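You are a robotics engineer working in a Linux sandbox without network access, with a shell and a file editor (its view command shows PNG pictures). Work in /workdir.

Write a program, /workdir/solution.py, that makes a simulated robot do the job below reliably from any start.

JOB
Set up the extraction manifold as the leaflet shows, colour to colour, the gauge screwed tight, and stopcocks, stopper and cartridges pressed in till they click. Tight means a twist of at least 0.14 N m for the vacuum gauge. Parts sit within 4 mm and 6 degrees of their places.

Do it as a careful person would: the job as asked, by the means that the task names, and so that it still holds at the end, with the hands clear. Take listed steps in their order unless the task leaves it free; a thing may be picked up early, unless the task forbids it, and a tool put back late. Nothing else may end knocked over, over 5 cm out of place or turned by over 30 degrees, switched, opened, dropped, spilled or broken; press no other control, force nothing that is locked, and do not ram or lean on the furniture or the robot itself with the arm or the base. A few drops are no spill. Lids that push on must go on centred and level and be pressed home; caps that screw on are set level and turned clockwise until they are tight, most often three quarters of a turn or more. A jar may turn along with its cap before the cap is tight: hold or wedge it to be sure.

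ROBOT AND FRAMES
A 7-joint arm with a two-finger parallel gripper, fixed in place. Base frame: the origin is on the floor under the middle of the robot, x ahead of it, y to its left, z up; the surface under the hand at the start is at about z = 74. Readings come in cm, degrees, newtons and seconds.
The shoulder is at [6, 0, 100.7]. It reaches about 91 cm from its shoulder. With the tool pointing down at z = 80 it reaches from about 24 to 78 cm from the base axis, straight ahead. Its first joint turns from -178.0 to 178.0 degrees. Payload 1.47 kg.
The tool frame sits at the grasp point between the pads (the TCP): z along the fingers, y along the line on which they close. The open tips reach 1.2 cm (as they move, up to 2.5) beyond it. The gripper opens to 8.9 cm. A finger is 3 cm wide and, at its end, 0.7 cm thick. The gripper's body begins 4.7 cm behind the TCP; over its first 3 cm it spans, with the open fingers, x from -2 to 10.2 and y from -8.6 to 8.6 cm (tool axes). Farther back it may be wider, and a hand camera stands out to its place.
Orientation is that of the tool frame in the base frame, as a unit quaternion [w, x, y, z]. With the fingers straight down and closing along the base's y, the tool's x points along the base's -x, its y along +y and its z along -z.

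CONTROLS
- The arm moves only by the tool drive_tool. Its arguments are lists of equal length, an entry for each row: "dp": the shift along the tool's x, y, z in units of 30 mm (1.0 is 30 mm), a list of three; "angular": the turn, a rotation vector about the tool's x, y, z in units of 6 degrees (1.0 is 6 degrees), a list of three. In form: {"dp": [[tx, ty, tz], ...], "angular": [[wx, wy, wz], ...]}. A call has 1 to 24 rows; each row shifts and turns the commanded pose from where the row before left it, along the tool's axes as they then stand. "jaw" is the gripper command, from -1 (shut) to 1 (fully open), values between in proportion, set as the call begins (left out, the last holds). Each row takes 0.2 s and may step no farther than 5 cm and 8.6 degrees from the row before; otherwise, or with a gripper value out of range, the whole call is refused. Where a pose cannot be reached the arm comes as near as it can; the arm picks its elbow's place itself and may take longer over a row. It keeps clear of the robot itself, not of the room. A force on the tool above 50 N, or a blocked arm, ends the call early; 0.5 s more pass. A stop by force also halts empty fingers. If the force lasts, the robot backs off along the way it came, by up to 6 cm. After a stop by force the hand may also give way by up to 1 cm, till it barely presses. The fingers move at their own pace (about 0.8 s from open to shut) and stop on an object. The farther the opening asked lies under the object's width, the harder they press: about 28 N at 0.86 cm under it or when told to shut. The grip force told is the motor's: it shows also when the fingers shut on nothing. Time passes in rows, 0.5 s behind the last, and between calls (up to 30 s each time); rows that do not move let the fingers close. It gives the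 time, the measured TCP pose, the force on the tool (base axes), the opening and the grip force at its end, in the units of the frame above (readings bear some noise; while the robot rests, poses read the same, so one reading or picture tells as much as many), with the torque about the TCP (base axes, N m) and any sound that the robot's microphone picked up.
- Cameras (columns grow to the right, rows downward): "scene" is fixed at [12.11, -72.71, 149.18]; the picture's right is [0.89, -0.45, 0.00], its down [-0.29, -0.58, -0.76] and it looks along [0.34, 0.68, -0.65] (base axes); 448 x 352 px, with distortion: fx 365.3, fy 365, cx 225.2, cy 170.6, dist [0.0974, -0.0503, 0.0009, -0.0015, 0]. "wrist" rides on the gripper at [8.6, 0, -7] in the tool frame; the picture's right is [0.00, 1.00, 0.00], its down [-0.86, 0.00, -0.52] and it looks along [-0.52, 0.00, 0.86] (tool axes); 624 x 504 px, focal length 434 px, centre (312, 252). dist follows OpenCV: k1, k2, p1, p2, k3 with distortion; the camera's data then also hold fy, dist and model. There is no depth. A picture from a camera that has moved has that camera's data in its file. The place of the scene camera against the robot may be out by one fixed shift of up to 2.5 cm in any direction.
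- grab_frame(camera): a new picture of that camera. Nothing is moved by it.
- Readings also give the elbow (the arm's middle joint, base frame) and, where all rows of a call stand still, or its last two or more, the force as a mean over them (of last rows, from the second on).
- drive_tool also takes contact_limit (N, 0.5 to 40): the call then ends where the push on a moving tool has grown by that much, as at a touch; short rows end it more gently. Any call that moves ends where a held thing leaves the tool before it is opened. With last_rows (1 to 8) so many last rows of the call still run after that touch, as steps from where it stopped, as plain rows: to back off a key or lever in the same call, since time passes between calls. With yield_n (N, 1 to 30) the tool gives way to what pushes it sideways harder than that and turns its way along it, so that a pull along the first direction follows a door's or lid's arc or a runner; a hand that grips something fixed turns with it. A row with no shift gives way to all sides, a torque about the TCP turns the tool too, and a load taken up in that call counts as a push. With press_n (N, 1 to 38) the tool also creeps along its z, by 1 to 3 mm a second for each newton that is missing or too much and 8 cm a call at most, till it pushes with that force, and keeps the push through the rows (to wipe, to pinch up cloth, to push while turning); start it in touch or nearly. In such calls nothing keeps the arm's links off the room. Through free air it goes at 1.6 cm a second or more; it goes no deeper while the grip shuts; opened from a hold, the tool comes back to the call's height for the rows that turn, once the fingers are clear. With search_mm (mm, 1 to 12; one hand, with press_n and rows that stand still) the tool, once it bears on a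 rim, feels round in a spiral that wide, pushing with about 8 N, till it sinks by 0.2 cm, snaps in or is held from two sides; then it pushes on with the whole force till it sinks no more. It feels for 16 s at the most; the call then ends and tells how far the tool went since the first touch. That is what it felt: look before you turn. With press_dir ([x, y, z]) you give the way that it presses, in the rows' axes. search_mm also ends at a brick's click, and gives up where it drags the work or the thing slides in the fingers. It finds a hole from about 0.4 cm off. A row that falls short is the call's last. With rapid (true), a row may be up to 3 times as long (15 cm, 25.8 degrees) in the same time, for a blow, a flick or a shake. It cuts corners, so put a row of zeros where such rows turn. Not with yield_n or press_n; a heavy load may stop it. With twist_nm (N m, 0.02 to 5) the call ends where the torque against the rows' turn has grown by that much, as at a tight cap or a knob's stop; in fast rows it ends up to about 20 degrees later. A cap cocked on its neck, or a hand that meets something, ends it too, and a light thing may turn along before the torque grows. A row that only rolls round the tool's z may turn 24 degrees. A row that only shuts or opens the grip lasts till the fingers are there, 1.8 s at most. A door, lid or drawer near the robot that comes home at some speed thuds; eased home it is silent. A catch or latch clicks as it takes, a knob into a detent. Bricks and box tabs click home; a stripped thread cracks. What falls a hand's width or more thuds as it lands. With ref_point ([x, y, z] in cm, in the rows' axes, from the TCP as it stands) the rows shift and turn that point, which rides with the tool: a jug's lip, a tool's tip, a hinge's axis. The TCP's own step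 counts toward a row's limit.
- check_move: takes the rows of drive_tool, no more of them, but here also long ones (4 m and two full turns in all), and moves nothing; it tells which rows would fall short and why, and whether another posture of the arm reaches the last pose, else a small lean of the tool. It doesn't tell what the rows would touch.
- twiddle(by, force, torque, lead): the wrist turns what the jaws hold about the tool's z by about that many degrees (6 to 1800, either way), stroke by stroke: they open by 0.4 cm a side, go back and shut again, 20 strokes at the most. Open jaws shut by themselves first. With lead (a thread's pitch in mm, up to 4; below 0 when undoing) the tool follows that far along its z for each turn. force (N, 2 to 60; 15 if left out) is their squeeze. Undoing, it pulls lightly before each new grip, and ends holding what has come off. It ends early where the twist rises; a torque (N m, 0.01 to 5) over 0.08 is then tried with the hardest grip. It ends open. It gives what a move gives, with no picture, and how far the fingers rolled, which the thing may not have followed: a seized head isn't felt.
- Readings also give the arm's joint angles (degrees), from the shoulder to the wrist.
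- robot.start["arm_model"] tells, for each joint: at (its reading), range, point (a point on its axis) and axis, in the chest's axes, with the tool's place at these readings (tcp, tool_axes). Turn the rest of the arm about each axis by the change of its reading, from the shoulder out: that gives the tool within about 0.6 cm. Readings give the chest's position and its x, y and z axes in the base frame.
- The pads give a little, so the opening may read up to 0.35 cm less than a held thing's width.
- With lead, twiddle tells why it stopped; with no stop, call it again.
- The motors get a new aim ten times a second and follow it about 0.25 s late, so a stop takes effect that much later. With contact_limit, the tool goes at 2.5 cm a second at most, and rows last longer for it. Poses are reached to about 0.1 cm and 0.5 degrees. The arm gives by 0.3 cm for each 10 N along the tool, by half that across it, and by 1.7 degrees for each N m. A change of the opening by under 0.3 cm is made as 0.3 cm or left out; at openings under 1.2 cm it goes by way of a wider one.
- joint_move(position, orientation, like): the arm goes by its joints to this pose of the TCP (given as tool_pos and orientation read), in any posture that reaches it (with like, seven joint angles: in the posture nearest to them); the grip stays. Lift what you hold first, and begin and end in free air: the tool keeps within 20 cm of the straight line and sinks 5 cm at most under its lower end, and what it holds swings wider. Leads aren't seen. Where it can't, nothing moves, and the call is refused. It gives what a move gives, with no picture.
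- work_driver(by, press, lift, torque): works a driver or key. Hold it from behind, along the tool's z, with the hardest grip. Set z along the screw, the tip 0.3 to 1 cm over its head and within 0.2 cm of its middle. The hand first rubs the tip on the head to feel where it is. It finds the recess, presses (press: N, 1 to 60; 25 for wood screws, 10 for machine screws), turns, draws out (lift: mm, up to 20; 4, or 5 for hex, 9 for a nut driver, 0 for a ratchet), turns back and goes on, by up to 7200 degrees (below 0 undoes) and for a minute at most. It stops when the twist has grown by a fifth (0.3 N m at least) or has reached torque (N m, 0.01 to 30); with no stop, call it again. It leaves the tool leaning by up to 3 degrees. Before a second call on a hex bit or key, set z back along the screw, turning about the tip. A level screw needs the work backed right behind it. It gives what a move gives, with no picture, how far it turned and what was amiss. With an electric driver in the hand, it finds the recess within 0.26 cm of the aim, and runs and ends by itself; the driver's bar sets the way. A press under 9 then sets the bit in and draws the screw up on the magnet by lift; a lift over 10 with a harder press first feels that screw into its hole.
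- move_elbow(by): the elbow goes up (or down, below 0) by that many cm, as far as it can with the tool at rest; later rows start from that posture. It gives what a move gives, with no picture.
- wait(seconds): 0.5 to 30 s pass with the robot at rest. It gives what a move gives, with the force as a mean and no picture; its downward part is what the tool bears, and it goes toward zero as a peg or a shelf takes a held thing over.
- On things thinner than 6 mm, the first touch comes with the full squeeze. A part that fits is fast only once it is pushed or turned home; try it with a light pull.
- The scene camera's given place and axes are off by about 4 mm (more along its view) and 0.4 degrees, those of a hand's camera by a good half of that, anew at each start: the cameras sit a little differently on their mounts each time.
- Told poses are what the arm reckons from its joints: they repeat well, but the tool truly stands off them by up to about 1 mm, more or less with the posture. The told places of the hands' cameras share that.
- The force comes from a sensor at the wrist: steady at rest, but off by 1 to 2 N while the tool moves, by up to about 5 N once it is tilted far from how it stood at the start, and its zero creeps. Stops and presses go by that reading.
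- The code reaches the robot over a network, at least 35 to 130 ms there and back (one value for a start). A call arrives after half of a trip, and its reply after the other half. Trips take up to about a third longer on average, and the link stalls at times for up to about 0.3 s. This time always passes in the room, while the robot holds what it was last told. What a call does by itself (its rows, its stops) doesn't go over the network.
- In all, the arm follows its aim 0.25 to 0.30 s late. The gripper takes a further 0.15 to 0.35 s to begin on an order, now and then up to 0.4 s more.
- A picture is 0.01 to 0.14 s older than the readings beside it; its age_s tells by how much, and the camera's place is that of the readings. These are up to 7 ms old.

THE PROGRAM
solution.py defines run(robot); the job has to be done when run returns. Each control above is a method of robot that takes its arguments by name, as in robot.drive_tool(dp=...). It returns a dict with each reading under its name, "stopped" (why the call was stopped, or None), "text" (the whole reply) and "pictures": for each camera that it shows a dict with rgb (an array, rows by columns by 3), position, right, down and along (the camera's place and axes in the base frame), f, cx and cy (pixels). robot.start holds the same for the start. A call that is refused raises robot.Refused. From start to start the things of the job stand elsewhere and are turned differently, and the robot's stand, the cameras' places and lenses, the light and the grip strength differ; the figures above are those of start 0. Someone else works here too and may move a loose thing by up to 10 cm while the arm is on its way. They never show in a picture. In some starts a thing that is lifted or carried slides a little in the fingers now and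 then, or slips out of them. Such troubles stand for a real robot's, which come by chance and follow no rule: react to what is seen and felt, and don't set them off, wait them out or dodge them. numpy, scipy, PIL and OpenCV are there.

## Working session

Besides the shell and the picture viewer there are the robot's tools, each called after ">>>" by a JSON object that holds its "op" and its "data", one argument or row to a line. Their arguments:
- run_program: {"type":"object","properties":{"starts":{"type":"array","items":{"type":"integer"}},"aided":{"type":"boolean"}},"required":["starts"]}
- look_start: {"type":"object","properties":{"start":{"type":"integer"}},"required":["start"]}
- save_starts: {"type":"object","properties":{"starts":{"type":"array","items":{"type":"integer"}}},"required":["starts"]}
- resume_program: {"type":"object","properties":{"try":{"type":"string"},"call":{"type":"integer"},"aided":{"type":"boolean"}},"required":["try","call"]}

Start 0 reads:
t: 0.0
tool_pos: [37.46, 11.43, 106.34]
orientation: [0.0, 0.0, 1.0, 0.0]
ft_force: [0.0, 0.0, 0.0]
ft_torque: [0.0, 0.0, 0.0]
finger_gap: 8.88
grip_force: 0.1
joint angles: [69.9, -37.3, -36.1, 126.6, -21.0, 85.4, -138.4]
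elbow: [3.91, -14.6, 126.61]
chest position: [-0.02, 0.0, 100.69]
chest axes: [[1.0, 0.0, 0.0], [0.0, 1.0, 0.0], [0.0, 0.0, 1.0]]
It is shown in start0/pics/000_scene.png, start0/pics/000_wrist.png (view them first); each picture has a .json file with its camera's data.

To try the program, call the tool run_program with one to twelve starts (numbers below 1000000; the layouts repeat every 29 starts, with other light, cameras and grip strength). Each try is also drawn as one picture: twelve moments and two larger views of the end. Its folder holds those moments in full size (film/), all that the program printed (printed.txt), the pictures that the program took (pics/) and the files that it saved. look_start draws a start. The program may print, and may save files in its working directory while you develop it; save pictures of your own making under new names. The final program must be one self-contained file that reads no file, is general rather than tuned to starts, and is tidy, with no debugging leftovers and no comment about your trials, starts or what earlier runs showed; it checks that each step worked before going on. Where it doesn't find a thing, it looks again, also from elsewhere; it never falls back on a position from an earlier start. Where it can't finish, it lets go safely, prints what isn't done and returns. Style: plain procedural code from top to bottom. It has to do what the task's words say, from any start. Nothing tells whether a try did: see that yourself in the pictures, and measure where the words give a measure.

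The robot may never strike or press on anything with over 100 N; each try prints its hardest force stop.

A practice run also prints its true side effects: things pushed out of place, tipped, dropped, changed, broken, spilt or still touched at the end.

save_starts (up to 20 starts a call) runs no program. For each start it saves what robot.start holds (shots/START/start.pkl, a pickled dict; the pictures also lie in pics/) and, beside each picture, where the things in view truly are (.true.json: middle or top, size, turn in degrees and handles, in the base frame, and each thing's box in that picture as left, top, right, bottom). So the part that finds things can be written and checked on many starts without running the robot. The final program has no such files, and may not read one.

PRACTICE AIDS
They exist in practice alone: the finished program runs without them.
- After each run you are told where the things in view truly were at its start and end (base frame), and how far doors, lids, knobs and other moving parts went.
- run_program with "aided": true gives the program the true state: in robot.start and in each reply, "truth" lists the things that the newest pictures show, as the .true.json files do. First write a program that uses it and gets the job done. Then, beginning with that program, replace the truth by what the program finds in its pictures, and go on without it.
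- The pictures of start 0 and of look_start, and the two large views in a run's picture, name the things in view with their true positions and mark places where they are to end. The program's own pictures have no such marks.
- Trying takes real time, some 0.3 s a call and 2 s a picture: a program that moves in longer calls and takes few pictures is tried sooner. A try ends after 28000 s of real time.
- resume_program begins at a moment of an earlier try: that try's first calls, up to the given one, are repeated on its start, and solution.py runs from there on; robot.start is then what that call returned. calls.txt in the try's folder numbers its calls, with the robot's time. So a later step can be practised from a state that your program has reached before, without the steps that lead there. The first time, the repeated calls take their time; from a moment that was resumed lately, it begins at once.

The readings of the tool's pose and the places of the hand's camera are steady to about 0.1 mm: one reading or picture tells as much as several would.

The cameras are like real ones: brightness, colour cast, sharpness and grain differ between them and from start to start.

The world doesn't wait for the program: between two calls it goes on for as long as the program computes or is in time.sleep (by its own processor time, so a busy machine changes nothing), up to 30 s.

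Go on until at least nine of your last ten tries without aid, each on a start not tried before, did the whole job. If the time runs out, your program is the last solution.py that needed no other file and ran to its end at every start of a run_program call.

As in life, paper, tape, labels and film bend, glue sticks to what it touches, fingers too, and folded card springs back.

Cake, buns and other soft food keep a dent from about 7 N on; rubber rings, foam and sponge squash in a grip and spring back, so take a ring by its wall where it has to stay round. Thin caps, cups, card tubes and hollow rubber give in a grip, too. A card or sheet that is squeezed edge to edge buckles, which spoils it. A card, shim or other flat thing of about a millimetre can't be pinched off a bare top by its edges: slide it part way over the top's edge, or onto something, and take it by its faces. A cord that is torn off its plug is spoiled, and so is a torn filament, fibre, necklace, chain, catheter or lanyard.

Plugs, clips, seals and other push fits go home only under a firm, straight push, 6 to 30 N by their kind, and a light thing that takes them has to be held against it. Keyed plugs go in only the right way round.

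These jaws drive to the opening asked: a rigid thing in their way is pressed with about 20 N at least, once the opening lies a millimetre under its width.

```bash
cd /workdir; ls -laR . | head -50; cat start0/pics/*.json; nproc; free -g; python3 -c "import cv2, scipy, numpy; print(cv2.__version__, scipy.__version__, numpy.__version__)"
```

```text
.:
total 16
drwxr-xr-x  4 agent agent 4096 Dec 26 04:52 .
drwxr-xr-x 22 root  root  4096 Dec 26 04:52 ..
drwxr-xr-x  2 agent agent 4096 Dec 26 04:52 pics
drwxr-xr-x  3 agent agent 4096 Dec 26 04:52 start0

./pics:
total 8
drwxr-xr-x 2 agent agent 4096 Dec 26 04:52 .
drwxr-xr-x 4 agent agent 4096 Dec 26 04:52 ..

./start0:
total 12
drwxr-xr-x 3 agent agent 4096 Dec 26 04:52 .
drwxr-xr-x 4 agent agent 4096 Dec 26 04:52 ..
drwxr-xr-x 2 agent agent 4096 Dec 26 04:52 pics

./start0/pics:
total 564
drwxr-xr-x 2 agent agent   4096 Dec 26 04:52 .
drwxr-xr-x 3 agent agent   4096 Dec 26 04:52 ..
-rw-r--r-- 1 agent agent    272 Jan  1  1970 000_scene.json
-rw-r--r-- 1 agent agent 214294 Jan  1  1970 000_scene.png
-rw-r--r-- 1 agent agent    187 Jan  1  1970 000_wrist.json
-rw-r--r-- 1 agent agent 342803 Jan  1  1970 000_wrist.png
{"position": [12.11, -72.71, 149.18], "right": [0.8941, -0.4478, 0.0], "down": [-0.29, -0.579, -0.762], "along": [0.3413, 0.6813, -0.6475], "f": 365.3, "cx": 225.2, "cy": 170.6, "fy": 365.0, "dist": [0.0974, -0.0503, 0.0009, -0.0015, 0], "model": "radial", "age_s": 0.115}{"position": [28.95, 11.35, 113.45], "right": [0.0008, 1.0, 0.0004], "down": [0.8554, -0.0009, 0.518], "along": [0.518, -0.0, -0.8554], "f": 434.1, "cx": 312.0, "cy": 252.0, "age_s": 0.1}2
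               total        used        free      shared  buff/cache   available
Mem:               3           0           3           0           0           3
Swap:              0           0           0
4.12.0 1.16.1 2.3.5
```

View /workdir/start0/pics/000_scene.png

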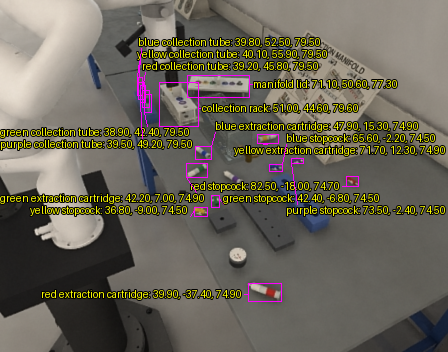

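View /workdir/start0/pics/000_wrist.png

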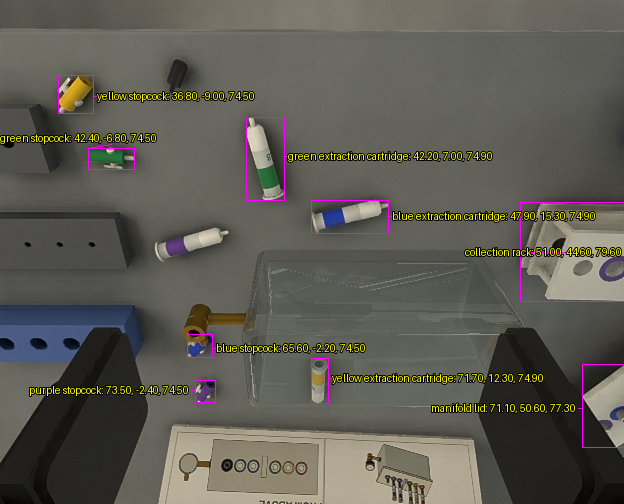

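>>> {"op": "save_starts", "data": {
  "starts": [0,1,2,3,4,5,6,7,8,9,10,11,12,13,14]
}}

```text
shots/0: start.pkl, pics/000_scene.true.json, pics/000_wrist.true.json
shots/1: start.pkl, pics/000_scene.true.json, pics/000_wrist.true.json
shots/2: start.pkl, pics/000_scene.true.json, pics/000_wrist.true.json
shots/3: start.pkl, pics/000_scene.true.json, pics/000_wrist.true.json
shots/4: start.pkl, pics/000_scene.true.json, pics/000_wrist.true.json
shots/5: start.pkl, pics/000_scene.true.json, pics/000_wrist.true.json
shots/6: start.pkl, pics/000_scene.true.json, pics/000_wrist.true.json
shots/7: start.pkl, pics/000_scene.true.json, pics/000_wrist.true.json
shots/8: start.pkl, pics/000_scene.true.json, pics/000_wrist.true.json
shots/9: start.pkl, pics/000_scene.true.json, pics/000_wrist.true.json
shots/10: start.pkl, pics/000_scene.true.json, pics/000_wrist.true.json
shots/11: start.pkl, pics/000_scene.true.json, pics/000_wrist.true.json
shots/12: start.pkl, pics/000_scene.true.json, pics/000_wrist.true.json
shots/13: start.pkl, pics/000_scene.true.json, pics/000_wrist.true.json
shots/14: start.pkl, pics/000_scene.true.json, pics/000_wrist.true.json
```

>>> {"op": "look_start", "data": {
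  "start": 1
}}

```text
t: 0.0
tool_pos: [41.7, -6.32, 104.2]
orientation: [0.001, 0.001, 1.0, -0.001]
ft_force: [0.0, 0.0, 0.0]
ft_torque: [0.0, 0.0, 0.0]
finger_gap: 8.87
grip_force: 0.1
joint angles: [71.1, -53.3, -53.6, 123.5, -40.4, 93.8, -151.1]
elbow: [3.01, -21.8, 120.68]
chest position: [-0.01, -0.0, 100.7]
chest axes: [[1.0, 0.0, 0.0], [0.0, 1.0, 0.0], [0.0, 0.0, 1.0]]
pictures: runs/002_start1/pics/000_scene.png, runs/002_start1/pics/000_wrist.png
```

```bash
cd /workdir; ls -R shots/0 runs; cat shots/0/pics/000_scene.true.json; echo; cat shots/0/pics/000_wrist.true.json; echo; python3 -c "
import pickle
d=pickle.load(open('shots/0/start.pkl','rb'))
for k,v in d.items():
    if k=='pictures':
        for c,p in v.items(): print(c,{a:(b if a!='rgb' else b.shape) for a,b in p.items()})
    else: print(k,v)
"
```

```text
runs:
002_start1

runs/002_start1:
pics

runs/002_start1/pics:
000_scene.json
000_scene.png
000_wrist.json
000_wrist.png

shots/0:
pics
start.pkl

shots/0/pics:
000_scene.json
000_scene.png
000_scene.true.json
000_wrist.json
000_wrist.png
000_wrist.true.json
{"time_s": 0.0, "things": [{"name": "collection rack", "centre": [51.0, 44.6, 79.6], "size": [21.6, 7.6, 11.3], "yaw": -91.0, "tilt": 0, "foot_top_z": [74.0, 85.3], "box": [159, 82, 198, 126]}, {"name": "manifold lid", "centre": [71.1, 50.6, 77.3], "size": [24.5, 10.5, 6.6], "yaw": -31.0, "tilt": 0, "foot_top_z": [74.0, 80.6], "box": [187, 75, 249, 97]}, {"name": "red collection tube", "centre": [39.2, 45.8, 79.5], "size": [1.6, 1.6, 10.0], "yaw": -95.0, "tilt": 0, "foot_top_z": [74.5, 84.5], "box": [142, 90, 149, 107]}, {"name": "yellow collection tube", "centre": [40.1, 55.9, 79.5], "size": [1.6, 1.6, 10.0], "yaw": -95.0, "tilt": 0, "foot_top_z": [74.5, 84.5], "box": [137, 77, 142, 95]},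 {"name": "green collection tube", "centre": [38.9, 42.4, 79.5], "size": [1.6, 1.6, 10.0], "yaw": -95.0, "tilt": 0, "foot_top_z": [74.5, 84.5], "box": [144, 94, 151, 112]}, {"name": "blue collection tube", "centre": [39.8, 52.5, 79.5], "size": [1.6, 1.6, 10.0], "yaw": -95.0, "tilt": 0, "foot_top_z": [74.5, 84.5], "box": [138, 82, 144, 99]}, {"name": "purple collection tube", "centre": [39.5, 49.2, 79.5], "size": [1.6, 1.6, 10.0], "yaw": -95.0, "tilt": 0, "foot_top_z": [74.5, 84.5], "box": [140, 85, 145, 102]}, {"name": "red stopcock", "centre": [82.5, -18.0, 74.7], "size": [1.2, 2.0, 3.8], "yaw": 9.0, "tilt": 90, "foot_top_z": [73.8, 75.5], "box": [346, 176, 358, 186]}, {"name": "red extraction cartridge", "centre": [39.9, -37.4, 74.9], "size": [2.1, 2.1, 7.4], "yaw": 130.0, "tilt": 87, "foot_top_z": [73.7, 76.1], "box": [248, 283, 281, 301]}, {"name": "yellow stopcock", "centre": [36.8, -9.0, 74.5], "size": [1.2, 2.0, 3.8], "yaw": -139.0, "tilt": 90, "foot_top_z": [73.7, 75.4], "box": [194, 207, 207, 216]}, {"name": "yellow extraction cartridge", "centre": [71.7, 12.3, 74.9], "size": [2.1, 2.1, 7.4], "yaw": -1.0, "tilt": 87, "foot_top_z": [73.7, 76.1], "box": [257, 134, 278, 143]}, {"name": "green stopcock", "centre": [42.4, -6.8, 74.5], "size": [1.2, 2.0, 3.8], "yaw": -6.0, "tilt": 90, "foot_top_z": [73.7, 75.4], "box": [211, 195, 219, 207]}, {"name": "green extraction cartridge", "centre": [42.2, 7.0, 74.9], "size": [2.1, 2.1, 7.4], "yaw": -167.0, "tilt": 87, "foot_top_z": [73.7, 76.1], "box": [186, 163, 207, 177]}, {"name": "blue stopcock", "centre": [65.6, -2.2, 74.5], "size": [1.2, 2.0, 3.8], "yaw": -133.0, "tilt": 90, "foot_top_z": [73.7, 75.4], "box": [269, 164, 282, 171]}, {"name": "blue extraction cartridge", "centre": [47.9, 15.3, 74.9], "size": [2.1, 2.1, 7.4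], "yaw": 104.0, "tilt": 87, "foot_top_z": [73.7, 76.1], "box": [195, 146, 211, 159]}, {"name": "purple stopcock", "centre": [73.5, -2.4, 74.5], "size": [1.2, 2.0, 3.8], "yaw": -120.0, "tilt": 90, "foot_top_z": [73.7, 75.4], "box": [291, 158, 303, 163]}]}
{"time_s": 0.0, "things": [{"name": "collection rack", "centre": [51.0, 44.6, 79.6], "size": [21.6, 7.6, 11.3], "yaw": -91.0, "tilt": 0, "foot_top_z": [74.0, 85.3], "box": [520, 202, 624, 301]}, {"name": "manifold lid", "centre": [71.1, 50.6, 77.3], "size": [24.5, 10.5, 6.6], "yaw": -31.0, "tilt": 0, "foot_top_z": [74.0, 80.6], "box": [582, 364, 624, 447]}, {"name": "red collection tube", "centre": [39.2, 45.8, 79.5], "size": [1.6, 1.6, 10.0], "yaw": -95.0, "tilt": 0, "foot_top_z": [74.5, 84.5]}, {"name": "yellow collection tube", "centre": [40.1, 55.9, 79.5], "size": [1.6, 1.6, 10.0], "yaw": -95.0, "tilt": 0, "foot_top_z": [74.5, 84.5]}, {"name": "green collection tube", "centre": [38.9, 42.4, 79.5], "size": [1.6, 1.6, 10.0], "yaw": -95.0, "tilt": 0, "foot_top_z": [74.5, 84.5]}, {"name": "blue collection tube", "centre": [39.8, 52.5, 79.5], "size": [1.6, 1.6, 10.0], "yaw": -95.0, "tilt": 0, "foot_top_z": [74.5, 84.5]}, {"name": "purple collection tube", "centre": [39.5, 49.2, 79.5], "size": [1.6, 1.6, 10.0], "yaw": -95.0, "tilt": 0, "foot_top_z": [74.5, 84.5]}, {"name": "red stopcock", "centre": [82.5, -18.0, 74.7], "size": [1.2, 2.0, 3.8], "yaw": 9.0, "tilt": 90, "foot_top_z": [73.8, 75.5]}, {"name": "red extraction cartridge", "centre": [39.9, -37.4, 74.9], "size": [2.1, 2.1, 7.4], "yaw": 130.0, "tilt": 87, "foot_top_z": [73.7, 76.1]}, {"name": "yellow stopcock", "centre": [36.8, -9.0, 74.5], "size": [1.2, 2.0, 3.8], "yaw": -139.0, "tilt": 90, "foot_top_z": [73.7, 75.4], "box": [58, 75, 93, 113]}, {"name": "yellow extraction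 cartridge", "centre": [71.7, 12.3, 74.9], "size": [2.1, 2.1, 7.4], "yaw": -1.0, "tilt": 87, "foot_top_z": [73.7, 76.1], "box": [311, 358, 328, 403]}, {"name": "green stopcock", "centre": [42.4, -6.8, 74.5], "size": [1.2, 2.0, 3.8], "yaw": -6.0, "tilt": 90, "foot_top_z": [73.7, 75.4], "box": [88, 148, 134, 169]}, {"name": "green extraction cartridge", "centre": [42.2, 7.0, 74.9], "size": [2.1, 2.1, 7.4], "yaw": -167.0, "tilt": 87, "foot_top_z": [73.7, 76.1], "box": [246, 117, 284, 200]}, {"name": "blue stopcock", "centre": [65.6, -2.2, 74.5], "size": [1.2, 2.0, 3.8], "yaw": -133.0, "tilt": 90, "foot_top_z": [73.7, 75.4], "box": [187, 334, 212, 357]}, {"name": "blue extraction cartridge", "centre": [47.9, 15.3, 74.9], "size": [2.1, 2.1, 7.4], "yaw": 104.0, "tilt": 87, "foot_top_z": [73.7, 76.1], "box": [311, 200, 388, 233]}, {"name": "purple stopcock", "centre": [73.5, -2.4, 74.5], "size": [1.2, 2.0, 3.8], "yaw": -120.0, "tilt": 90, "foot_top_z": [73.7, 75.4], "box": [195, 380, 215, 402]}]}
stopped None
text t: 0.0
tool_pos: [37.46, 11.43, 106.34]
orientation: [0.0, 0.0, 1.0, 0.0]
ft_force: [0.0, 0.0, 0.0]
ft_torque: [0.0, 0.0, 0.0]
finger_gap: 8.88
grip_force: 0.1
joint angles: [69.9, -37.3, -36.1, 126.6, -21.0, 85.4, -138.4]
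elbow: [3.91, -14.6, 126.61]
chest position: [-0.02, 0.0, 100.69]
chest axes: [[1.0, 0.0, 0.0], [0.0, 1.0, 0.0], [0.0, 0.0, 1.0]]
t 0.0
tool_pos [37.46, 11.43, 106.34]
orientation [0.0, 0.0, 1.0, 0.0]
ft_force [0.0, 0.0, 0.0]
ft_torque [0.0, 0.0, 0.0]
finger_gap 8.88
grip_force 0.1
joint angles [69.9, -37.3, -36.1, 126.6, -21.0, 85.4, -138.4]
elbow [3.91, -14.6, 126.61]
chest position [-0.02, 0.0, 100.69]
chest axes [[1.0, 0.0, 0.0], [0.0, 1.0, 0.0], [0.0, 0.0, 1.0]]
scene {'position': array([ 12.11, -72.71, 149.18]), 'right': array([ 0.8941, -0.4478,  0.    ]), 'down': array([-0.29 , -0.579, -0.762]), 'along': array([ 0.3413,  0.6813, -0.6475]), 'f': 365.3, 'cx': 225.2, 'cy': 170.6, 'fy': 365.0, 'dist': array([ 0.0974, -0.0503,  0.0009, -0.0015,  0.    ]), 'model': 'radial', 'age_s': 0.115, 'rgb': (352, 448, 3)}
wrist {'position': array([ 28.95,  11.35, 113.45]), 'right': array([8.e-04, 1.e+00, 4.e-04]), 'down': array([ 0.8554, -0.0009,  0.518 ]), 'along': array([ 0.518 , -0.    , -0.8554]), 'f': 434.1, 'cx': 312.0, 'cy': 252.0, 'age_s': 0.1, 'rgb': (504, 624, 3)}
arm_model {'at': [69.86, -37.33, -36.07, 126.61, -21.0, 85.36, -138.44], 'range': [[-175.0, 175.0], [-116.0, 118.0], [-175.0, 175.0], [-3.0, 181.0], [-175.0, 175.0], [-95.0, 178.0], [-175.0, 175.0]], 'point': [[6.0, 0.0, 0.0], [6.0, 0.0, 0.0], [-0.12, -16.68, 23.3], [3.95, -14.58, 25.87], [31.77, 6.38, 30.32], [31.77, 6.38, 30.32], [37.46, 11.42, 20.62]], 'axis': [[0.0, 0.0, 1.0], [-0.9388, 0.3443, 0.0], [-0.2088, -0.5693, 0.7951], [-0.5977, 0.7179, 0.357], [0.7459, 0.6612, -0.0808], [-0.6634, 0.7483, -0.0001], [0.0002, 0.0, -1.0]], 'slides': [False, False, False, False, False, False, False], 'tcp': [37.46, 11.42, 5.64], 'tool_axes': [[-1.0, 0.0001, -0.0002], [0.0001, 1.0, 0.0], [0.0002, 0.0, -1.0]]}
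```

View /workdir/runs/002_start1/pics/000_scene.png

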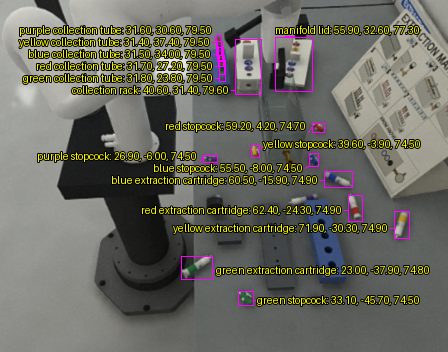

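View /workdir/runs/002_start1/pics/000_wrist.png

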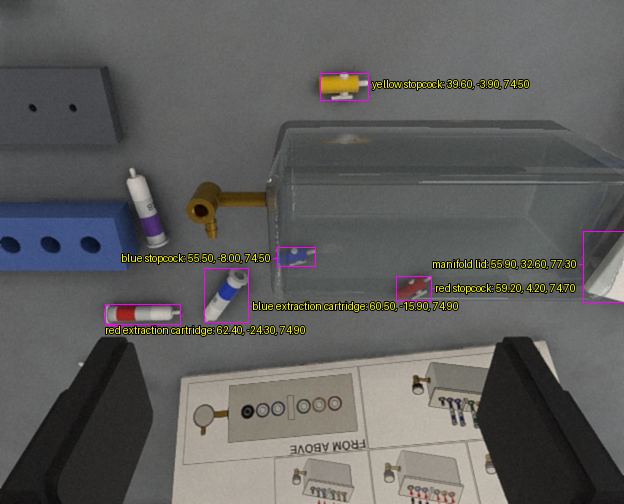

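```bash
cd /workdir; mkdir -p v; python3 -c "
import pickle,cv2,numpy as np
ims=[]
for s in range(6):
    d=pickle.load(open(f'shots/{s}/start.pkl','rb'))
    ims.append(cv2.resize(d['pictures']['scene']['rgb'][:,:,::-1],None,fx=1.5,fy=1.5,interpolation=cv2.INTER_CUBIC))
cv2.imwrite('v/a.png',np.vstack([np.hstack(ims[:3]),np.hstack(ims[3:])]))
d=pickle.load(open(f'shots/0/start.pkl','rb'))
cv2.imwrite('v/b.png',cv2.resize(d['pictures']['scene']['rgb'][:,:,::-1],None,fx=3,fy=3,interpolation=cv2.INTER_CUBIC))
for s in range(15):
    d=pickle.load(open(f'shots/{s}/start.pkl','rb'))
    print(s,d['tool_pos'],d['orientation'],d['pictures']['scene']['position'],d['pictures']['scene']['f'],d['pictures']['wrist']['f'],d['chest position'],d['joint angles'], d['pictures']['wrist'].get('dist'))
"
```

```text
0 [37.46, 11.43, 106.34] [0.0, 0.0, 1.0, 0.0] [ 12.11 -72.71 149.18] 365.3 434.1 [-0.02, 0.0, 100.69] [69.9, -37.3, -36.1, 126.6, -21.0, 85.4, -138.4] None
1 [41.7, -6.32, 104.2] [0.001, 0.001, 1.0, -0.001] [ 27.68 -75.69 158.19] 391.6 434.1 [-0.01, -0.0, 100.7] [71.1, -53.3, -53.6, 123.5, -40.4, 93.8, -151.1] None
2 [43.63, 9.26, 103.4] [0.0, 0.0, 1.0, 0.0] [-48.01  81.62 143.63] 383.9 434.1 [0.01, 0.0, 100.69] [88.2, -39.5, -56.2, 121.8, -32.2, 84.0, -137.2] None
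3 [42.67, 7.57, 102.79] [0.001, -0.001, 1.0, 0.0] [ 22.8   82.88 149.08] 418.6 434.1 [0.0, 0.01, 100.73] [83.1, -41.4, -53.6, 125.1, -32.5, 83.6, -138.5] None
4 [37.03, 12.69, 109.2] [0.0, 0.001, 1.0, 0.001] [  3.33  67.56 173.03] 379.2 434.1 [-0.01, -0.01, 100.7] [70.1, -35.3, -33.6, 121.6, -18.6, 88.9, -137.9] None
5 [22.33, 34.14, 105.55] [0.0, 0.0, 1.0, 0.0] [ 30.26 128.77 170.78] 475.0 434.1 [0.0, 0.01, 100.7] [65.3, -19.6, -0.7, 122.1, -0.3, 77.5, -115.2] None
6 [44.37, 11.9, 102.76] [0.0, 0.0, 1.0, 0.0] [-33.63  43.82 174.56] 375.9 434.1 [-0.0, -0.0, 100.71] [92.1, -35.6, -58.8, 120.5, -30.2, 81.2, -136.1] None
7 [45.56, 6.33, 108.96] [-0.001, 0.001, 1.0, 0.0] [ 25.42  79.64 167.73] 375.1 434.1 [-0.01, -0.01, 100.7] [86.5, -35.5, -56.1, 110.5, -28.8, 91.1, -144.3] None
8 [24.21, 45.13, 109.1] [0.0, 0.001, 1.0, 0.0] [ 57.18 -53.74 183.61] 475.0 434.1 [-0.0, -0.01, 100.69] [67.6, 1.8, 0.5, 94.5, 0.0, 83.7, -111.9] None
9 [39.26, -24.51, 108.95] [0.0, 0.0, 1.0, 0.0] [ 11.29  53.69 172.69] 356.4 434.1 [-0.03, -0.01, 100.7] [-39.7, -12.6, 2.9, 110.1, 0.6, 82.5, 143.1] None
10 [40.76, 6.54, 111.93] [0.0, 0.0, 1.0, 0.0] [-17.6   76.95 202.13] 475.0 434.1 [0.0, 0.01, 100.69] [83.3, -42.1, -46.0, 112.5, -29.2, 98.4, -138.8] None
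11 [37.18, 28.21, 112.83] [0.0, 0.0, 1.0, 0.001] [ 55.01 -45.23 156.82] 387.8 434.1 [-0.0, 0.01, 100.69] [41.7, -10.1, 0.4, 101.3, 0.1, 88.7, -137.9] None
12 [38.2, 8.47, 109.46] [0.0, -0.002, 1.0, 0.0] [-52.91  72.66 193.7 ] 475.0 434.1 [0.01, -0.0, 100.69] [80.0, -44.0, -41.9, 120.3, -27.8, 94.8, -135.5] None
13 [40.38, -2.53, 107.12] [0.0, 0.0, 1.0, 0.0] [ -4.06 104.59 172.39] 475.0 434.1 [0.01, -0.01, 100.7] [72.2, -51.0, -48.2, 121.9, -35.7, 96.2, -147.4] None
14 [40.08, -23.21, 109.2] [0.0, 0.002, 1.0, 0.001] [ 27.21  79.86 159.8 ] 346.5 434.1 [-0.0, 0.0, 100.7] [-41.6, -12.8, 6.3, 109.8, 1.5, 83.0, 144.6] None
```

View /workdir/v/a.png

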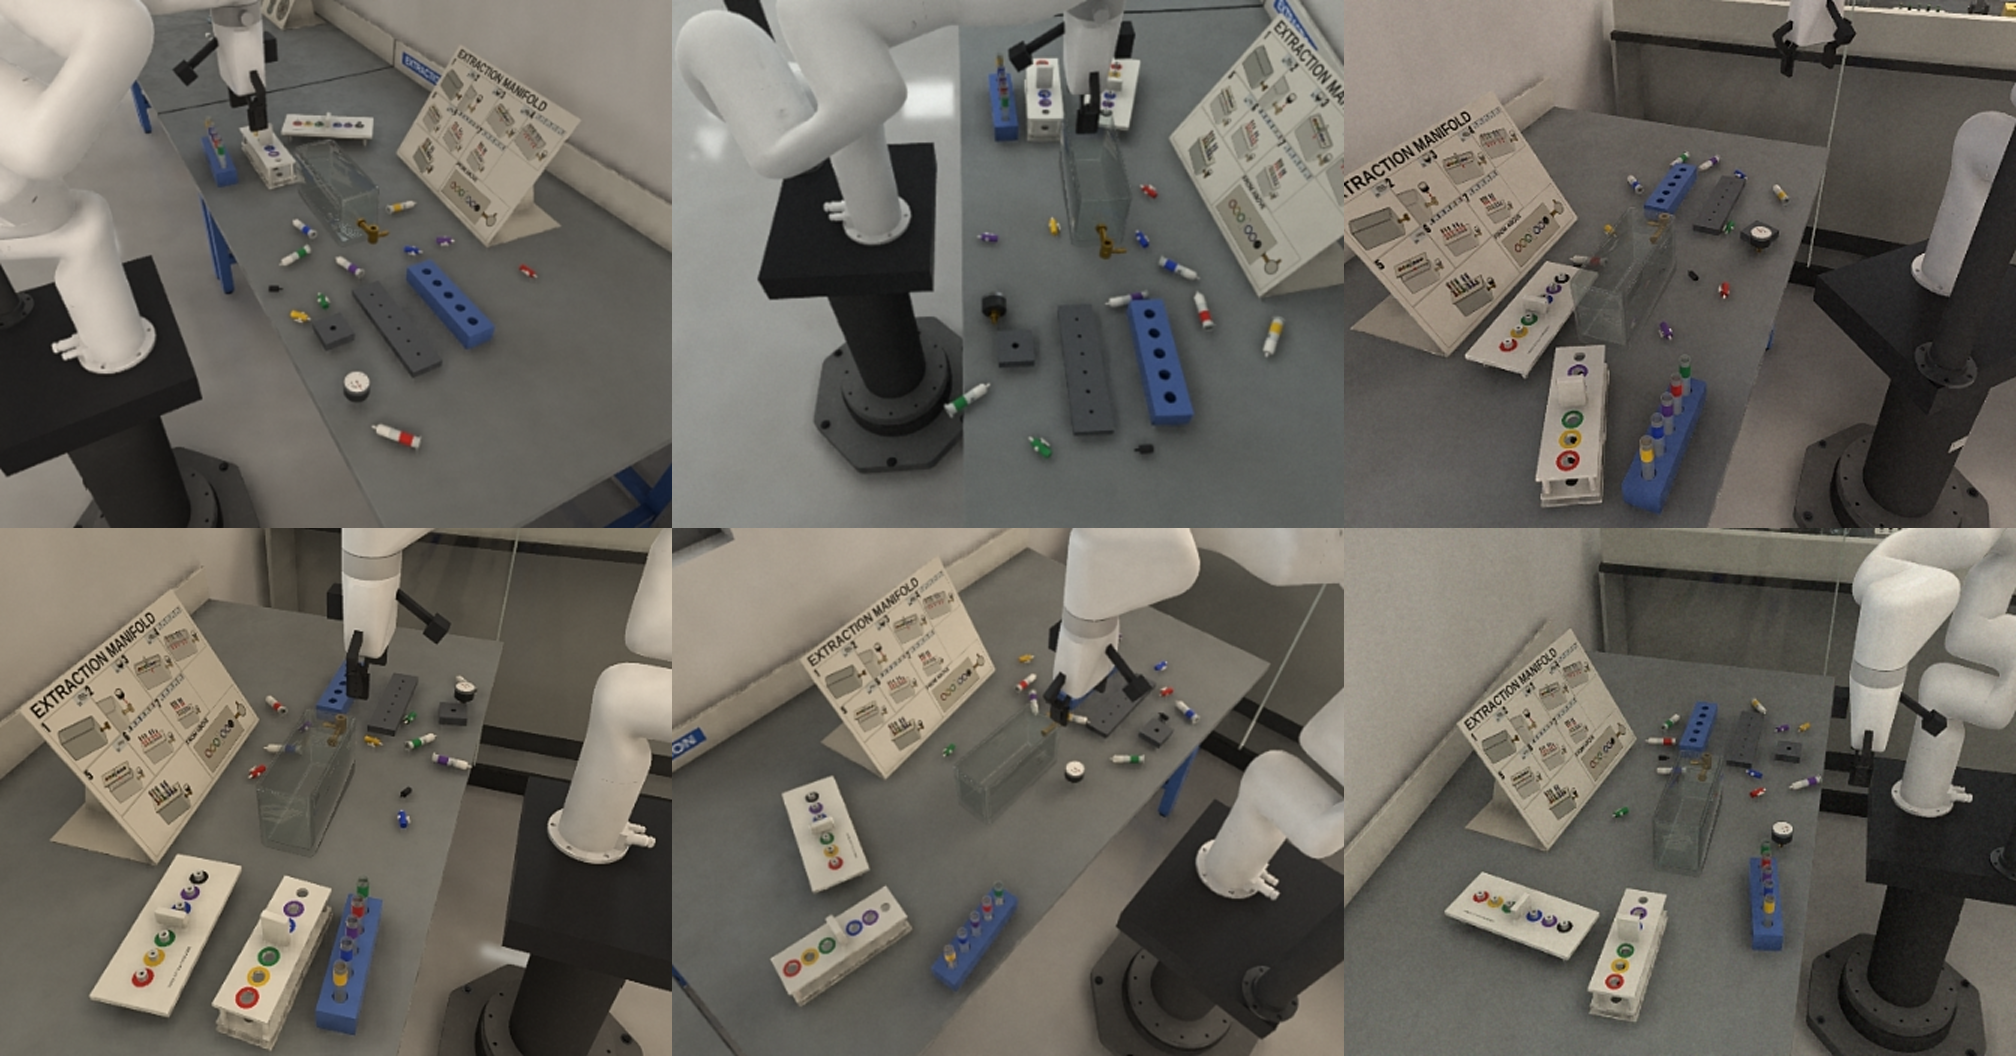

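View /workdir/v/b.png

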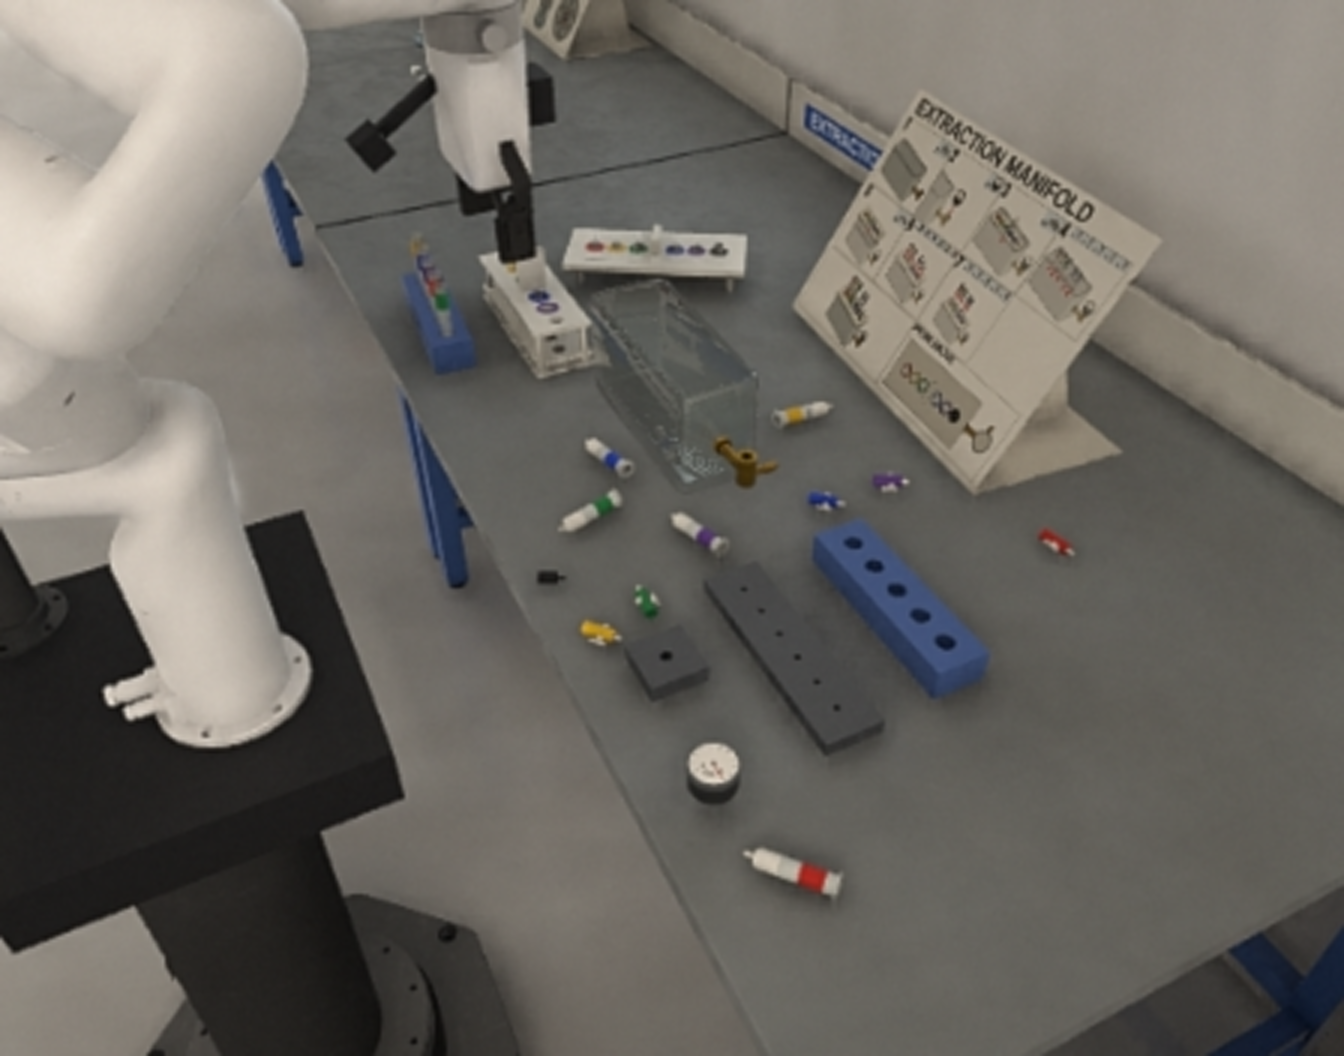

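```bash
cd /workdir; python3 -c "
import json
for s in range(15):
    th={}
    for c in ('scene','wrist'):
        for t in json.load(open(f'shots/{s}/pics/000_{c}.true.json'))['things']: th[t['name']]=t
    print('==',s)
    for n,t in th.items(): print('   ',n,t['centre'],t['size'],t['yaw'],t['tilt'],t['foot_top_z'],{k:v for k,v in t.items() if k not in ('name','centre','size','yaw','tilt','foot_top_z','box')})
" | head -150
```

```text
== 0
    collection rack [51.0, 44.6, 79.6] [21.6, 7.6, 11.3] -91.0 0 [74.0, 85.3] {}
    manifold lid [71.1, 50.6, 77.3] [24.5, 10.5, 6.6] -31.0 0 [74.0, 80.6] {}
    red collection tube [39.2, 45.8, 79.5] [1.6, 1.6, 10.0] -95.0 0 [74.5, 84.5] {}
    yellow collection tube [40.1, 55.9, 79.5] [1.6, 1.6, 10.0] -95.0 0 [74.5, 84.5] {}
    green collection tube [38.9, 42.4, 79.5] [1.6, 1.6, 10.0] -95.0 0 [74.5, 84.5] {}
    blue collection tube [39.8, 52.5, 79.5] [1.6, 1.6, 10.0] -95.0 0 [74.5, 84.5] {}
    purple collection tube [39.5, 49.2, 79.5] [1.6, 1.6, 10.0] -95.0 0 [74.5, 84.5] {}
    red stopcock [82.5, -18.0, 74.7] [1.2, 2.0, 3.8] 9.0 90 [73.8, 75.5] {}
    red extraction cartridge [39.9, -37.4, 74.9] [2.1, 2.1, 7.4] 130.0 87 [73.7, 76.1] {}
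    yellow stopcock [36.8, -9.0, 74.5] [1.2, 2.0, 3.8] -139.0 90 [73.7, 75.4] {}
    yellow extraction cartridge [71.7, 12.3, 74.9] [2.1, 2.1, 7.4] -1.0 87 [73.7, 76.1] {}
    green stopcock [42.4, -6.8, 74.5] [1.2, 2.0, 3.8] -6.0 90 [73.7, 75.4] {}
    green extraction cartridge [42.2, 7.0, 74.9] [2.1, 2.1, 7.4] -167.0 87 [73.7, 76.1] {}
    blue stopcock [65.6, -2.2, 74.5] [1.2, 2.0, 3.8] -133.0 90 [73.7, 75.4] {}
    blue extraction cartridge [47.9, 15.3, 74.9] [2.1, 2.1, 7.4] 104.0 87 [73.7, 76.1] {}
    purple stopcock [73.5, -2.4, 74.5] [1.2, 2.0, 3.8] -120.0 90 [73.7, 75.4] {}
== 1
    collection rack [40.6, 31.4, 79.6] [21.6, 7.6, 11.3] -93.0 0 [74.0, 85.3] {}
    manifold lid [55.9, 32.6, 77.3] [24.5, 10.5, 6.6] -107.0 0 [74.0, 80.6] {}
    red collection tube [31.7, 27.2, 79.5] [1.6, 1.6, 10.0] -88.0 0 [74.5, 84.5] {}
    yellow collection tube [31.4, 37.4, 79.5] [1.6, 1.6, 10.0] -88.0 0 [74.5, 84.5] {}
    green collection tube [31.8, 23.8, 79.5] [1.6, 1.6, 10.0] -88.0 0 [74.5, 84.5] {}
    blue collection tube [31.5, 34.0, 79.5] [1.6, 1.6, 10.0] -88.0 0 [74.5, 84.5] {}
    purple collection tube [31.6, 30.6, 79.5] [1.6, 1.6, 10.0] -88.0 0 [74.5, 84.5] {}
    red stopcock [59.2, 4.2, 74.7] [1.2, 2.0, 3.8] -143.0 90 [73.8, 75.5] {}
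    red extraction cartridge [62.4, -24.3, 74.9] [2.1, 2.1, 7.4] 90.0 87 [73.7, 76.1] {}
    yellow stopcock [39.6, -3.9, 74.5] [1.2, 2.0, 3.8] 2.0 90 [73.7, 75.4] {}
    yellow extraction cartridge [71.9, -30.3, 74.9] [2.1, 2.1, 7.4] -123.0 87 [73.7, 76.1] {}
    green stopcock [33.1, -45.7, 74.5] [1.2, 2.0, 3.8] 45.0 90 [73.7, 75.4] {}
    green extraction cartridge [23.0, -37.9, 74.8] [2.1, 2.1, 7.4] -73.0 90 [73.7, 75.8] {}
    blue stopcock [55.5, -8.0, 74.5] [1.2, 2.0, 3.8] 15.0 90 [73.7, 75.4] {}
    blue extraction cartridge [60.5, -15.9, 74.9] [2.1, 2.1, 7.4] -34.0 87 [73.7, 76.1] {}
    purple stopcock [26.9, -6.0, 74.5] [1.2, 2.0, 3.8] 79.0 90 [73.7, 75.4] {}
== 2
    collection rack [2.6, 72.6, 79.6] [21.6, 7.6, 11.3] -22.0 0 [74.0, 85.3] {}
    manifold lid [25.5, 72.2, 77.3] [24.5, 10.5, 6.6] -44.0 0 [74.0, 80.6] {}
    red collection tube [-2.8, 59.8, 79.5] [1.6, 1.6, 10.0] -45.0 0 [74.5, 84.5] {}
    yellow collection tube [-9.9, 67.1, 79.5] [1.6, 1.6, 10.0] -45.0 0 [74.5, 84.5] {}
    green collection tube [-0.4, 57.4, 79.5] [1.6, 1.6, 10.0] -45.0 0 [74.5, 84.5] {}
    blue collection tube [-7.6, 64.6, 79.5] [1.6, 1.6, 10.0] -45.0 0 [74.5, 84.5] {}
    purple collection tube [-5.2, 62.2, 79.5] [1.6, 1.6, 10.0] -45.0 0 [74.5, 84.5] {}
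    red stopcock [19.4, 40.0, 74.7] [1.2, 2.0, 3.8] -124.0 90 [73.8, 75.5] {}
    red extraction cartridge [38.5, 59.5, 74.9] [2.1, 2.1, 7.4] 52.0 87 [73.7, 76.1] {}
    yellow stopcock [46.1, 52.2, 74.5] [1.2, 2.0, 3.8] 97.0 90 [73.7, 75.4] {}
    yellow extraction cartridge [43.4, 12.3, 74.9] [2.1, 2.1, 7.4] -11.0 87 [73.7, 76.1] {}
    green stopcock [36.8, 29.4, 74.5] [1.2, 2.0, 3.8] 43.0 90 [73.7, 75.4] {}
    green extraction cartridge [67.1, 26.7, 74.9] [2.1, 2.1, 7.4] 121.0 87 [73.7, 76.1] {}
    blue stopcock [54.7, 16.1, 74.7] [1.2, 2.0, 3.8] -83.0 90 [73.8, 75.5] {}
    blue extraction cartridge [62.1, 40.5, 74.9] [2.1, 2.1, 7.4] -2.0 87 [73.7, 76.1] {}
    purple stopcock [14.5, 53.8, 74.5] [1.2, 2.0, 3.8] 85.0 90 [73.7, 75.4] {}
== 3
    collection rack [45.0, 39.4, 79.6] [21.6, 7.6, 11.3] -92.0 0 [74.0, 85.3] {}
    manifold lid [60.3, 39.6, 77.3] [24.5, 10.5, 6.6] -86.0 0 [74.0, 80.6] {}
    red collection tube [36.0, 32.9, 79.5] [1.6, 1.6, 10.0] -85.0 0 [74.5, 84.5] {}
    yellow collection tube [35.2, 43.1, 79.5] [1.6, 1.6, 10.0] -85.0 0 [74.5, 84.5] {}
    green collection tube [36.3, 29.5, 79.5] [1.6, 1.6, 10.0] -85.0 0 [74.5, 84.5] {}
    blue collection tube [35.5, 39.7, 79.5] [1.6, 1.6, 10.0] -85.0 0 [74.5, 84.5] {}
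    purple collection tube [35.8, 36.3, 79.5] [1.6, 1.6, 10.0] -85.0 0 [74.5, 84.5] {}
    red stopcock [64.9, 2.2, 74.7] [1.2, 2.0, 3.8] 158.0 90 [73.8, 75.5] {}
    red extraction cartridge [70.1, -19.9, 74.9] [2.1, 2.1, 7.4] -39.0 87 [73.7, 76.1] {}
    yellow stopcock [46.4, -13.7, 74.5] [1.2, 2.0, 3.8] 76.0 90 [73.7, 75.4] {}
    yellow extraction cartridge [32.7, -40.5, 74.9] [2.1, 2.1, 7.4] -47.0 87 [73.7, 76.1] {}
    green stopcock [41.7, -23.9, 74.5] [1.2, 2.0, 3.8] -16.0 90 [73.7, 75.4] {}
    green extraction cartridge [37.4, -16.6, 74.9] [2.1, 2.1, 7.4] -128.0 87 [73.7, 76.1] {}
    blue stopcock [35.7, 5.8, 74.5] [1.2, 2.0, 3.8] -160.0 90 [73.7, 75.4] {}
    blue extraction cartridge [62.6, -5.7, 74.9] [2.1, 2.1, 7.4] 11.0 87 [73.7, 76.1] {}
    purple stopcock [61.4, -14.0, 74.5] [1.2, 2.0, 3.8] -13.0 90 [73.7, 75.4] {}
== 4
    collection rack [48.6, 59.0, 79.6] [21.6, 7.6, 11.3] -101.0 0 [74.0, 85.3] {}
    manifold lid [69.5, 47.3, 77.3] [24.5, 10.5, 6.6] -22.0 0 [74.0, 80.6] {}
    red collection tube [33.1, 39.5, 79.5] [1.6, 1.6, 10.0] -83.0 0 [74.5, 84.5] {}
    yellow collection tube [31.9, 49.7, 79.5] [1.6, 1.6, 10.0] -83.0 0 [74.5, 84.5] {}
    green collection tube [33.5, 36.1, 79.5] [1.6, 1.6, 10.0] -83.0 0 [74.5, 84.5] {}
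    blue collection tube [32.3, 46.3, 79.5] [1.6, 1.6, 10.0] -83.0 0 [74.5, 84.5] {}
    purple collection tube [32.7, 42.9, 79.5] [1.6, 1.6, 10.0] -83.0 0 [74.5, 84.5] {}
    red stopcock [41.2, -33.0, 74.7] [1.2, 2.0, 3.8] 159.0 90 [73.8, 75.5] {}
    red extraction cartridge [68.9, -13.4, 74.9] [2.1, 2.1, 7.4] -89.0 87 [73.7, 76.1] {}
    yellow stopcock [74.5, -20.2, 74.5] [1.2, 2.0, 3.8] 150.0 90 [73.7, 75.4] {}
    yellow extraction cartridge [52.1, -11.0, 75.5] [2.1, 2.1, 7.4] 54.0 96 [73.9, 77.0] {}
    green stopcock [68.0, 15.3, 74.5] [1.2, 2.0, 3.8] 10.0 90 [73.7, 75.4] {}
    green extraction cartridge [36.1, -9.2, 74.9] [2.1, 2.1, 7.4] 37.0 87 [73.7, 76.1] {}
    blue stopcock [47.0, -40.7, 74.5] [1.2, 2.0, 3.8] 168.0 90 [73.7, 75.4] {}
    blue extraction cartridge [34.1, -30.8, 74.9] [2.1, 2.1, 7.4] -20.0 87 [73.7, 76.1] {}
    purple extraction cartridge [62.6, -8.7, 74.9] [2.1, 2.1, 7.4] 137.0 87 [73.7, 76.1] {}
== 5
    collection rack [54.6, 55.8, 79.6] [21.6, 7.6, 11.3] -89.0 0 [74.0, 85.3] {}
    manifold lid [75.0, 52.3, 77.3] [24.5, 10.5, 6.6] 169.0 0 [74.0, 80.6] {}
    red collection tube [35.2, 35.8, 79.5] [1.6, 1.6, 10.0] -80.0 0 [74.5, 84.5] {}
    yellow collection tube [33.4, 45.8, 79.5] [1.6, 1.6, 10.0] -80.0 0 [74.5, 84.5] {}
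    green collection tube [35.8, 32.4, 79.5] [1.6, 1.6, 10.0] -80.0 0 [74.5, 84.5] {}
    blue collection tube [34.0, 42.5, 79.5] [1.6, 1.6, 10.0] -80.0 0 [74.5, 84.5] {}
    purple collection tube [34.6, 39.1, 79.5] [1.6, 1.6, 10.0] -80.0 0 [74.5, 84.5] {}
    red stopcock [40.1, 6.3, 74.7] [1.2, 2.0, 3.8] -44.0 90 [73.8, 75.5] {}
    red extraction cartridge [65.6, -7.7, 74.9] [2.1, 2.1, 7.4] 6.0 87 [73.7, 76.1] {}
    yellow stopcock [33.3, -21.4, 74.5] [1.2, 2.0, 3.8] -33.0 90 [73.7, 75.4] {}
    yellow extraction cartridge [44.8, -27.3, 75.4] [2.1, 2.1, 7.4] -63.0 96 [74.0, 76.9] {}
    green stopcock [67.8, 19.5, 74.5] [1.2, 2.0, 3.8] -41.0 90 [73.7, 75.4] {}
    green extraction cartridge [65.3, -16.6, 74.9] [2.1, 2.1, 7.4] -108.0 87 [73.7, 76.1] {}
    blue stopcock [42.2, -0.4, 74.5] [1.2, 2.0, 3.8] -109.0 90 [73.7, 75.4] {}
    blue extraction cartridge [60.7, 3.4, 74.9] [2.1, 2.1, 7.4] 10.0 87 [73.7, 76.1] {}
    purple stopcock [38.5, -20.0, 74.5] [1.2, 2.0, 3.8] -50.0 90 [73.7, 75.4] {}
== 6
    collection rack [6.1, 67.3, 79.6] [21.6, 7.6, 11.3] -31.0 0 [74.0, 85.3] {}
    manifold lid [15.9, 81.9, 77.3] [24.5, 10.5, 6.6] 126.0 0 [74.0, 80.6] {}
    red collection tube [0.5, 55.3, 79.5] [1.6, 1.6, 10.0] -49.0 0 [74.5, 84.5] {}
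    yellow collection tube [-6.2, 63.0, 79.5] [1.6, 1.6, 10.0] -49.0 0 [74.5, 84.5] {}
    green collection tube [2.7, 52.7, 79.5] [1.6, 1.6, 10.0] -49.0 0 [74.5, 84.5] {}
    blue collection tube [-4.0, 60.4, 79.5] [1.6, 1.6, 10.0] -49.0 0 [74.5, 84.5] {}
    purple collection tube [-1.7, 57.9, 79.5] [1.6, 1.6, 10.0] -49.0 0 [74.5, 84.5] {}
    red stopcock [82.9, 30.9, 74.7] [1.2, 2.0, 3.8] -23.0 90 [73.8, 75.5] {}
    red extraction cartridge [69.2, 15.3, 74.9] [2.1, 2.1, 7.4] 100.0 87 [73.7, 76.1] {}
    yellow stopcock [35.2, 28.0, 74.5] [1.2, 2.0, 3.8] -24.0 90 [73.7, 75.4] {}
    yellow extraction cartridge [60.8, 18.6, 74.9] [2.1, 2.1, 7.4] 115.0 87 [73.7, 76.1] {}
    green stopcock [21.1, 30.9, 74.5] [1.2, 2.0, 3.8] 48.0 90 [73.7, 75.4] {}
    green extraction cartridge [52.5, 42.6, 74.9] [2.1, 2.1, 7.4] 71.0 87 [73.7, 76.1] {}
    blue stopcock [43.1, 29.8, 74.7] [1.2, 2.0, 3.8] -159.0 90 [73.8, 75.5] {}
    blue extraction cartridge [26.2, 38.9, 74.9] [2.1, 2.1, 7.4] 73.0 87 [73.7, 76.1] {}
    purple stopcock [60.5, 39.3, 74.5] [1.2, 2.0, 3.8] 161.0 90 [73.7, 75.4] {}
== 7
    collection rack [40.6, 21.9, 79.6] [21.6, 7.6, 11.3] -86.0 0 [74.0, 85.3] {}
    manifold lid [65.9, 49.7, 77.3] [24.5, 10.5, 6.6] -76.0 0 [74.0, 80.6] {}
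    red collection tube [42.8, 44.1, 79.5] [1.6, 1.6, 10.0] -64.0 0 [74.5, 84.5] {}
    yellow collection tube [38.4, 53.3, 79.5] [1.6, 1.6, 10.0] -64.0 0 [74.5, 84.5] {}
    green collection tube [44.3, 41.0, 79.5] [1.6, 1.6, 10.0] -64.0 0 [74.5, 84.5] {}
    blue collection tube [39.8, 50.2, 79.5] [1.6, 1.6, 10.0] -64.0 0 [74.5, 84.5] {}
    purple collection tube [41.3, 47.1, 79.5] [1.6, 1.6, 10.0] -64.0 0 [74.5, 84.5] {}
    red stopcock [66.5, 18.6, 74.7] [1.2, 2.0, 3.8] -67.0 90 [73.8, 75.5] {}
    red extraction cartridge [74.3, -16.9, 74.9] [2.1, 2.1, 7.4] 177.0 87 [73.7, 76.1] {}
    yellow stopcock [52.0, -20.3, 74.7] [1.2, 2.0, 3.8] -131.0 90 [73.8, 75.5] {}
    yellow extraction cartridge [39.7, -7.0, 74.9] [2.1, 2.1, 7.4] -15.0 87 [73.7, 76.1] {}
    green stopcock [72.3, -24.9, 74.5] [1.2, 2.0, 3.8] -15.0 90 [73.7, 75.4] {}
    green extraction cartridge [64.8, -8.6, 74.9] [2.1, 2.1, 7.4] -35.0 87 [73.7, 76.1] {}
    blue stopcock [43.8, -39.6, 74.5] [1.2, 2.0, 3.8] -74.0 90 [73.7, 75.4] {}
    blue extraction cartridge [34.4, -2.4, 74.9] [2.1, 2.1, 7.4] -179.0 87 [73.7, 76.1] {}
    purple stopcock [31.2, 6.2, 74.5] [1.2, 2.0, 3.8] -105.0 90 [73.7, 75.4] {}
== 8
    collection rack [7.7, 72.0, 79.6] [21.6, 7.6, 11.3] -45.0 0 [74.0, 85.3] {}
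    manifold lid [26.4, 81.0, 77.3] [24.5, 10.5, 6.6] 44.0 0 [74.0, 80.6] {}
    red collection tube [3.6, 62.6, 79.5] [1.6, 1.6, 10.0] -46.0 0 [74.5, 84.5] {}
    yellow collection tube [-3.5, 69.9, 79.5] [1.6, 1.6, 10.0] -46.0 0 [74.5, 84.5] {}
    green collection tube [6.0, 60.1, 79.5] [1.6, 1.6, 10.0] -46.0 0 [74.5, 84.5] {}
    blue collection tube [-1.1, 67.5, 79.5] [1.6, 1.6, 10.0] -46.0 0 [74.5, 84.5] {}
    purple collection tube [1.3, 65.0, 79.5] [1.6, 1.6, 10.0] -46.0 0 [74.5, 84.5] {}
    red stopcock [35.4, 28.1, 74.7] [1.2, 2.0, 3.8] 10.0 90 [73.8, 75.5] {}
    red extraction cartridge [36.6, 16.7, 74.7] [2.1, 2.1, 7.4] -38.0 92 [73.3, 76.2] {}
    yellow stopcock [56.0, 46.7, 74.7] [1.2, 2.0, 3.8] -38.0 90 [73.8, 75.5] {}
    yellow extraction cartridge [80.5, 25.8, 74.9] [2.1, 2.1, 7.4] -149.0 87 [73.7, 76.1] {}
    green stopcock [68.8, 42.1, 74.5] [1.2, 2.0, 3.8] 128.0 90 [73.7, 75.4] {}
    green extraction cartridge [45.7, 33.3, 74.9] [2.1, 2.1, 7.4] 40.0 87 [73.7, 76.1] {}Exception ignored on flushing sys.stdout:
BrokenPipeError: [Errno 32] Broken pipe
```

```bash
cd /workdir; python3 -c "
import pickle,cv2,numpy as np
ims=[]
for s in range(6,15):
    d=pickle.load(open(f'shots/{s}/start.pkl','rb'))
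    ims.append(cv2.resize(d['pictures']['scene']['rgb'][:,:,::-1],None,fx=1.5,fy=1.5,interpolation=cv2.INTER_CUBIC))
cv2.imwrite('v/a.png',np.vstack([np.hstack(ims[:3]),np.hstack(ims[3:6]),np.hstack(ims[6:])]))
"
```

```text
(no output)
```

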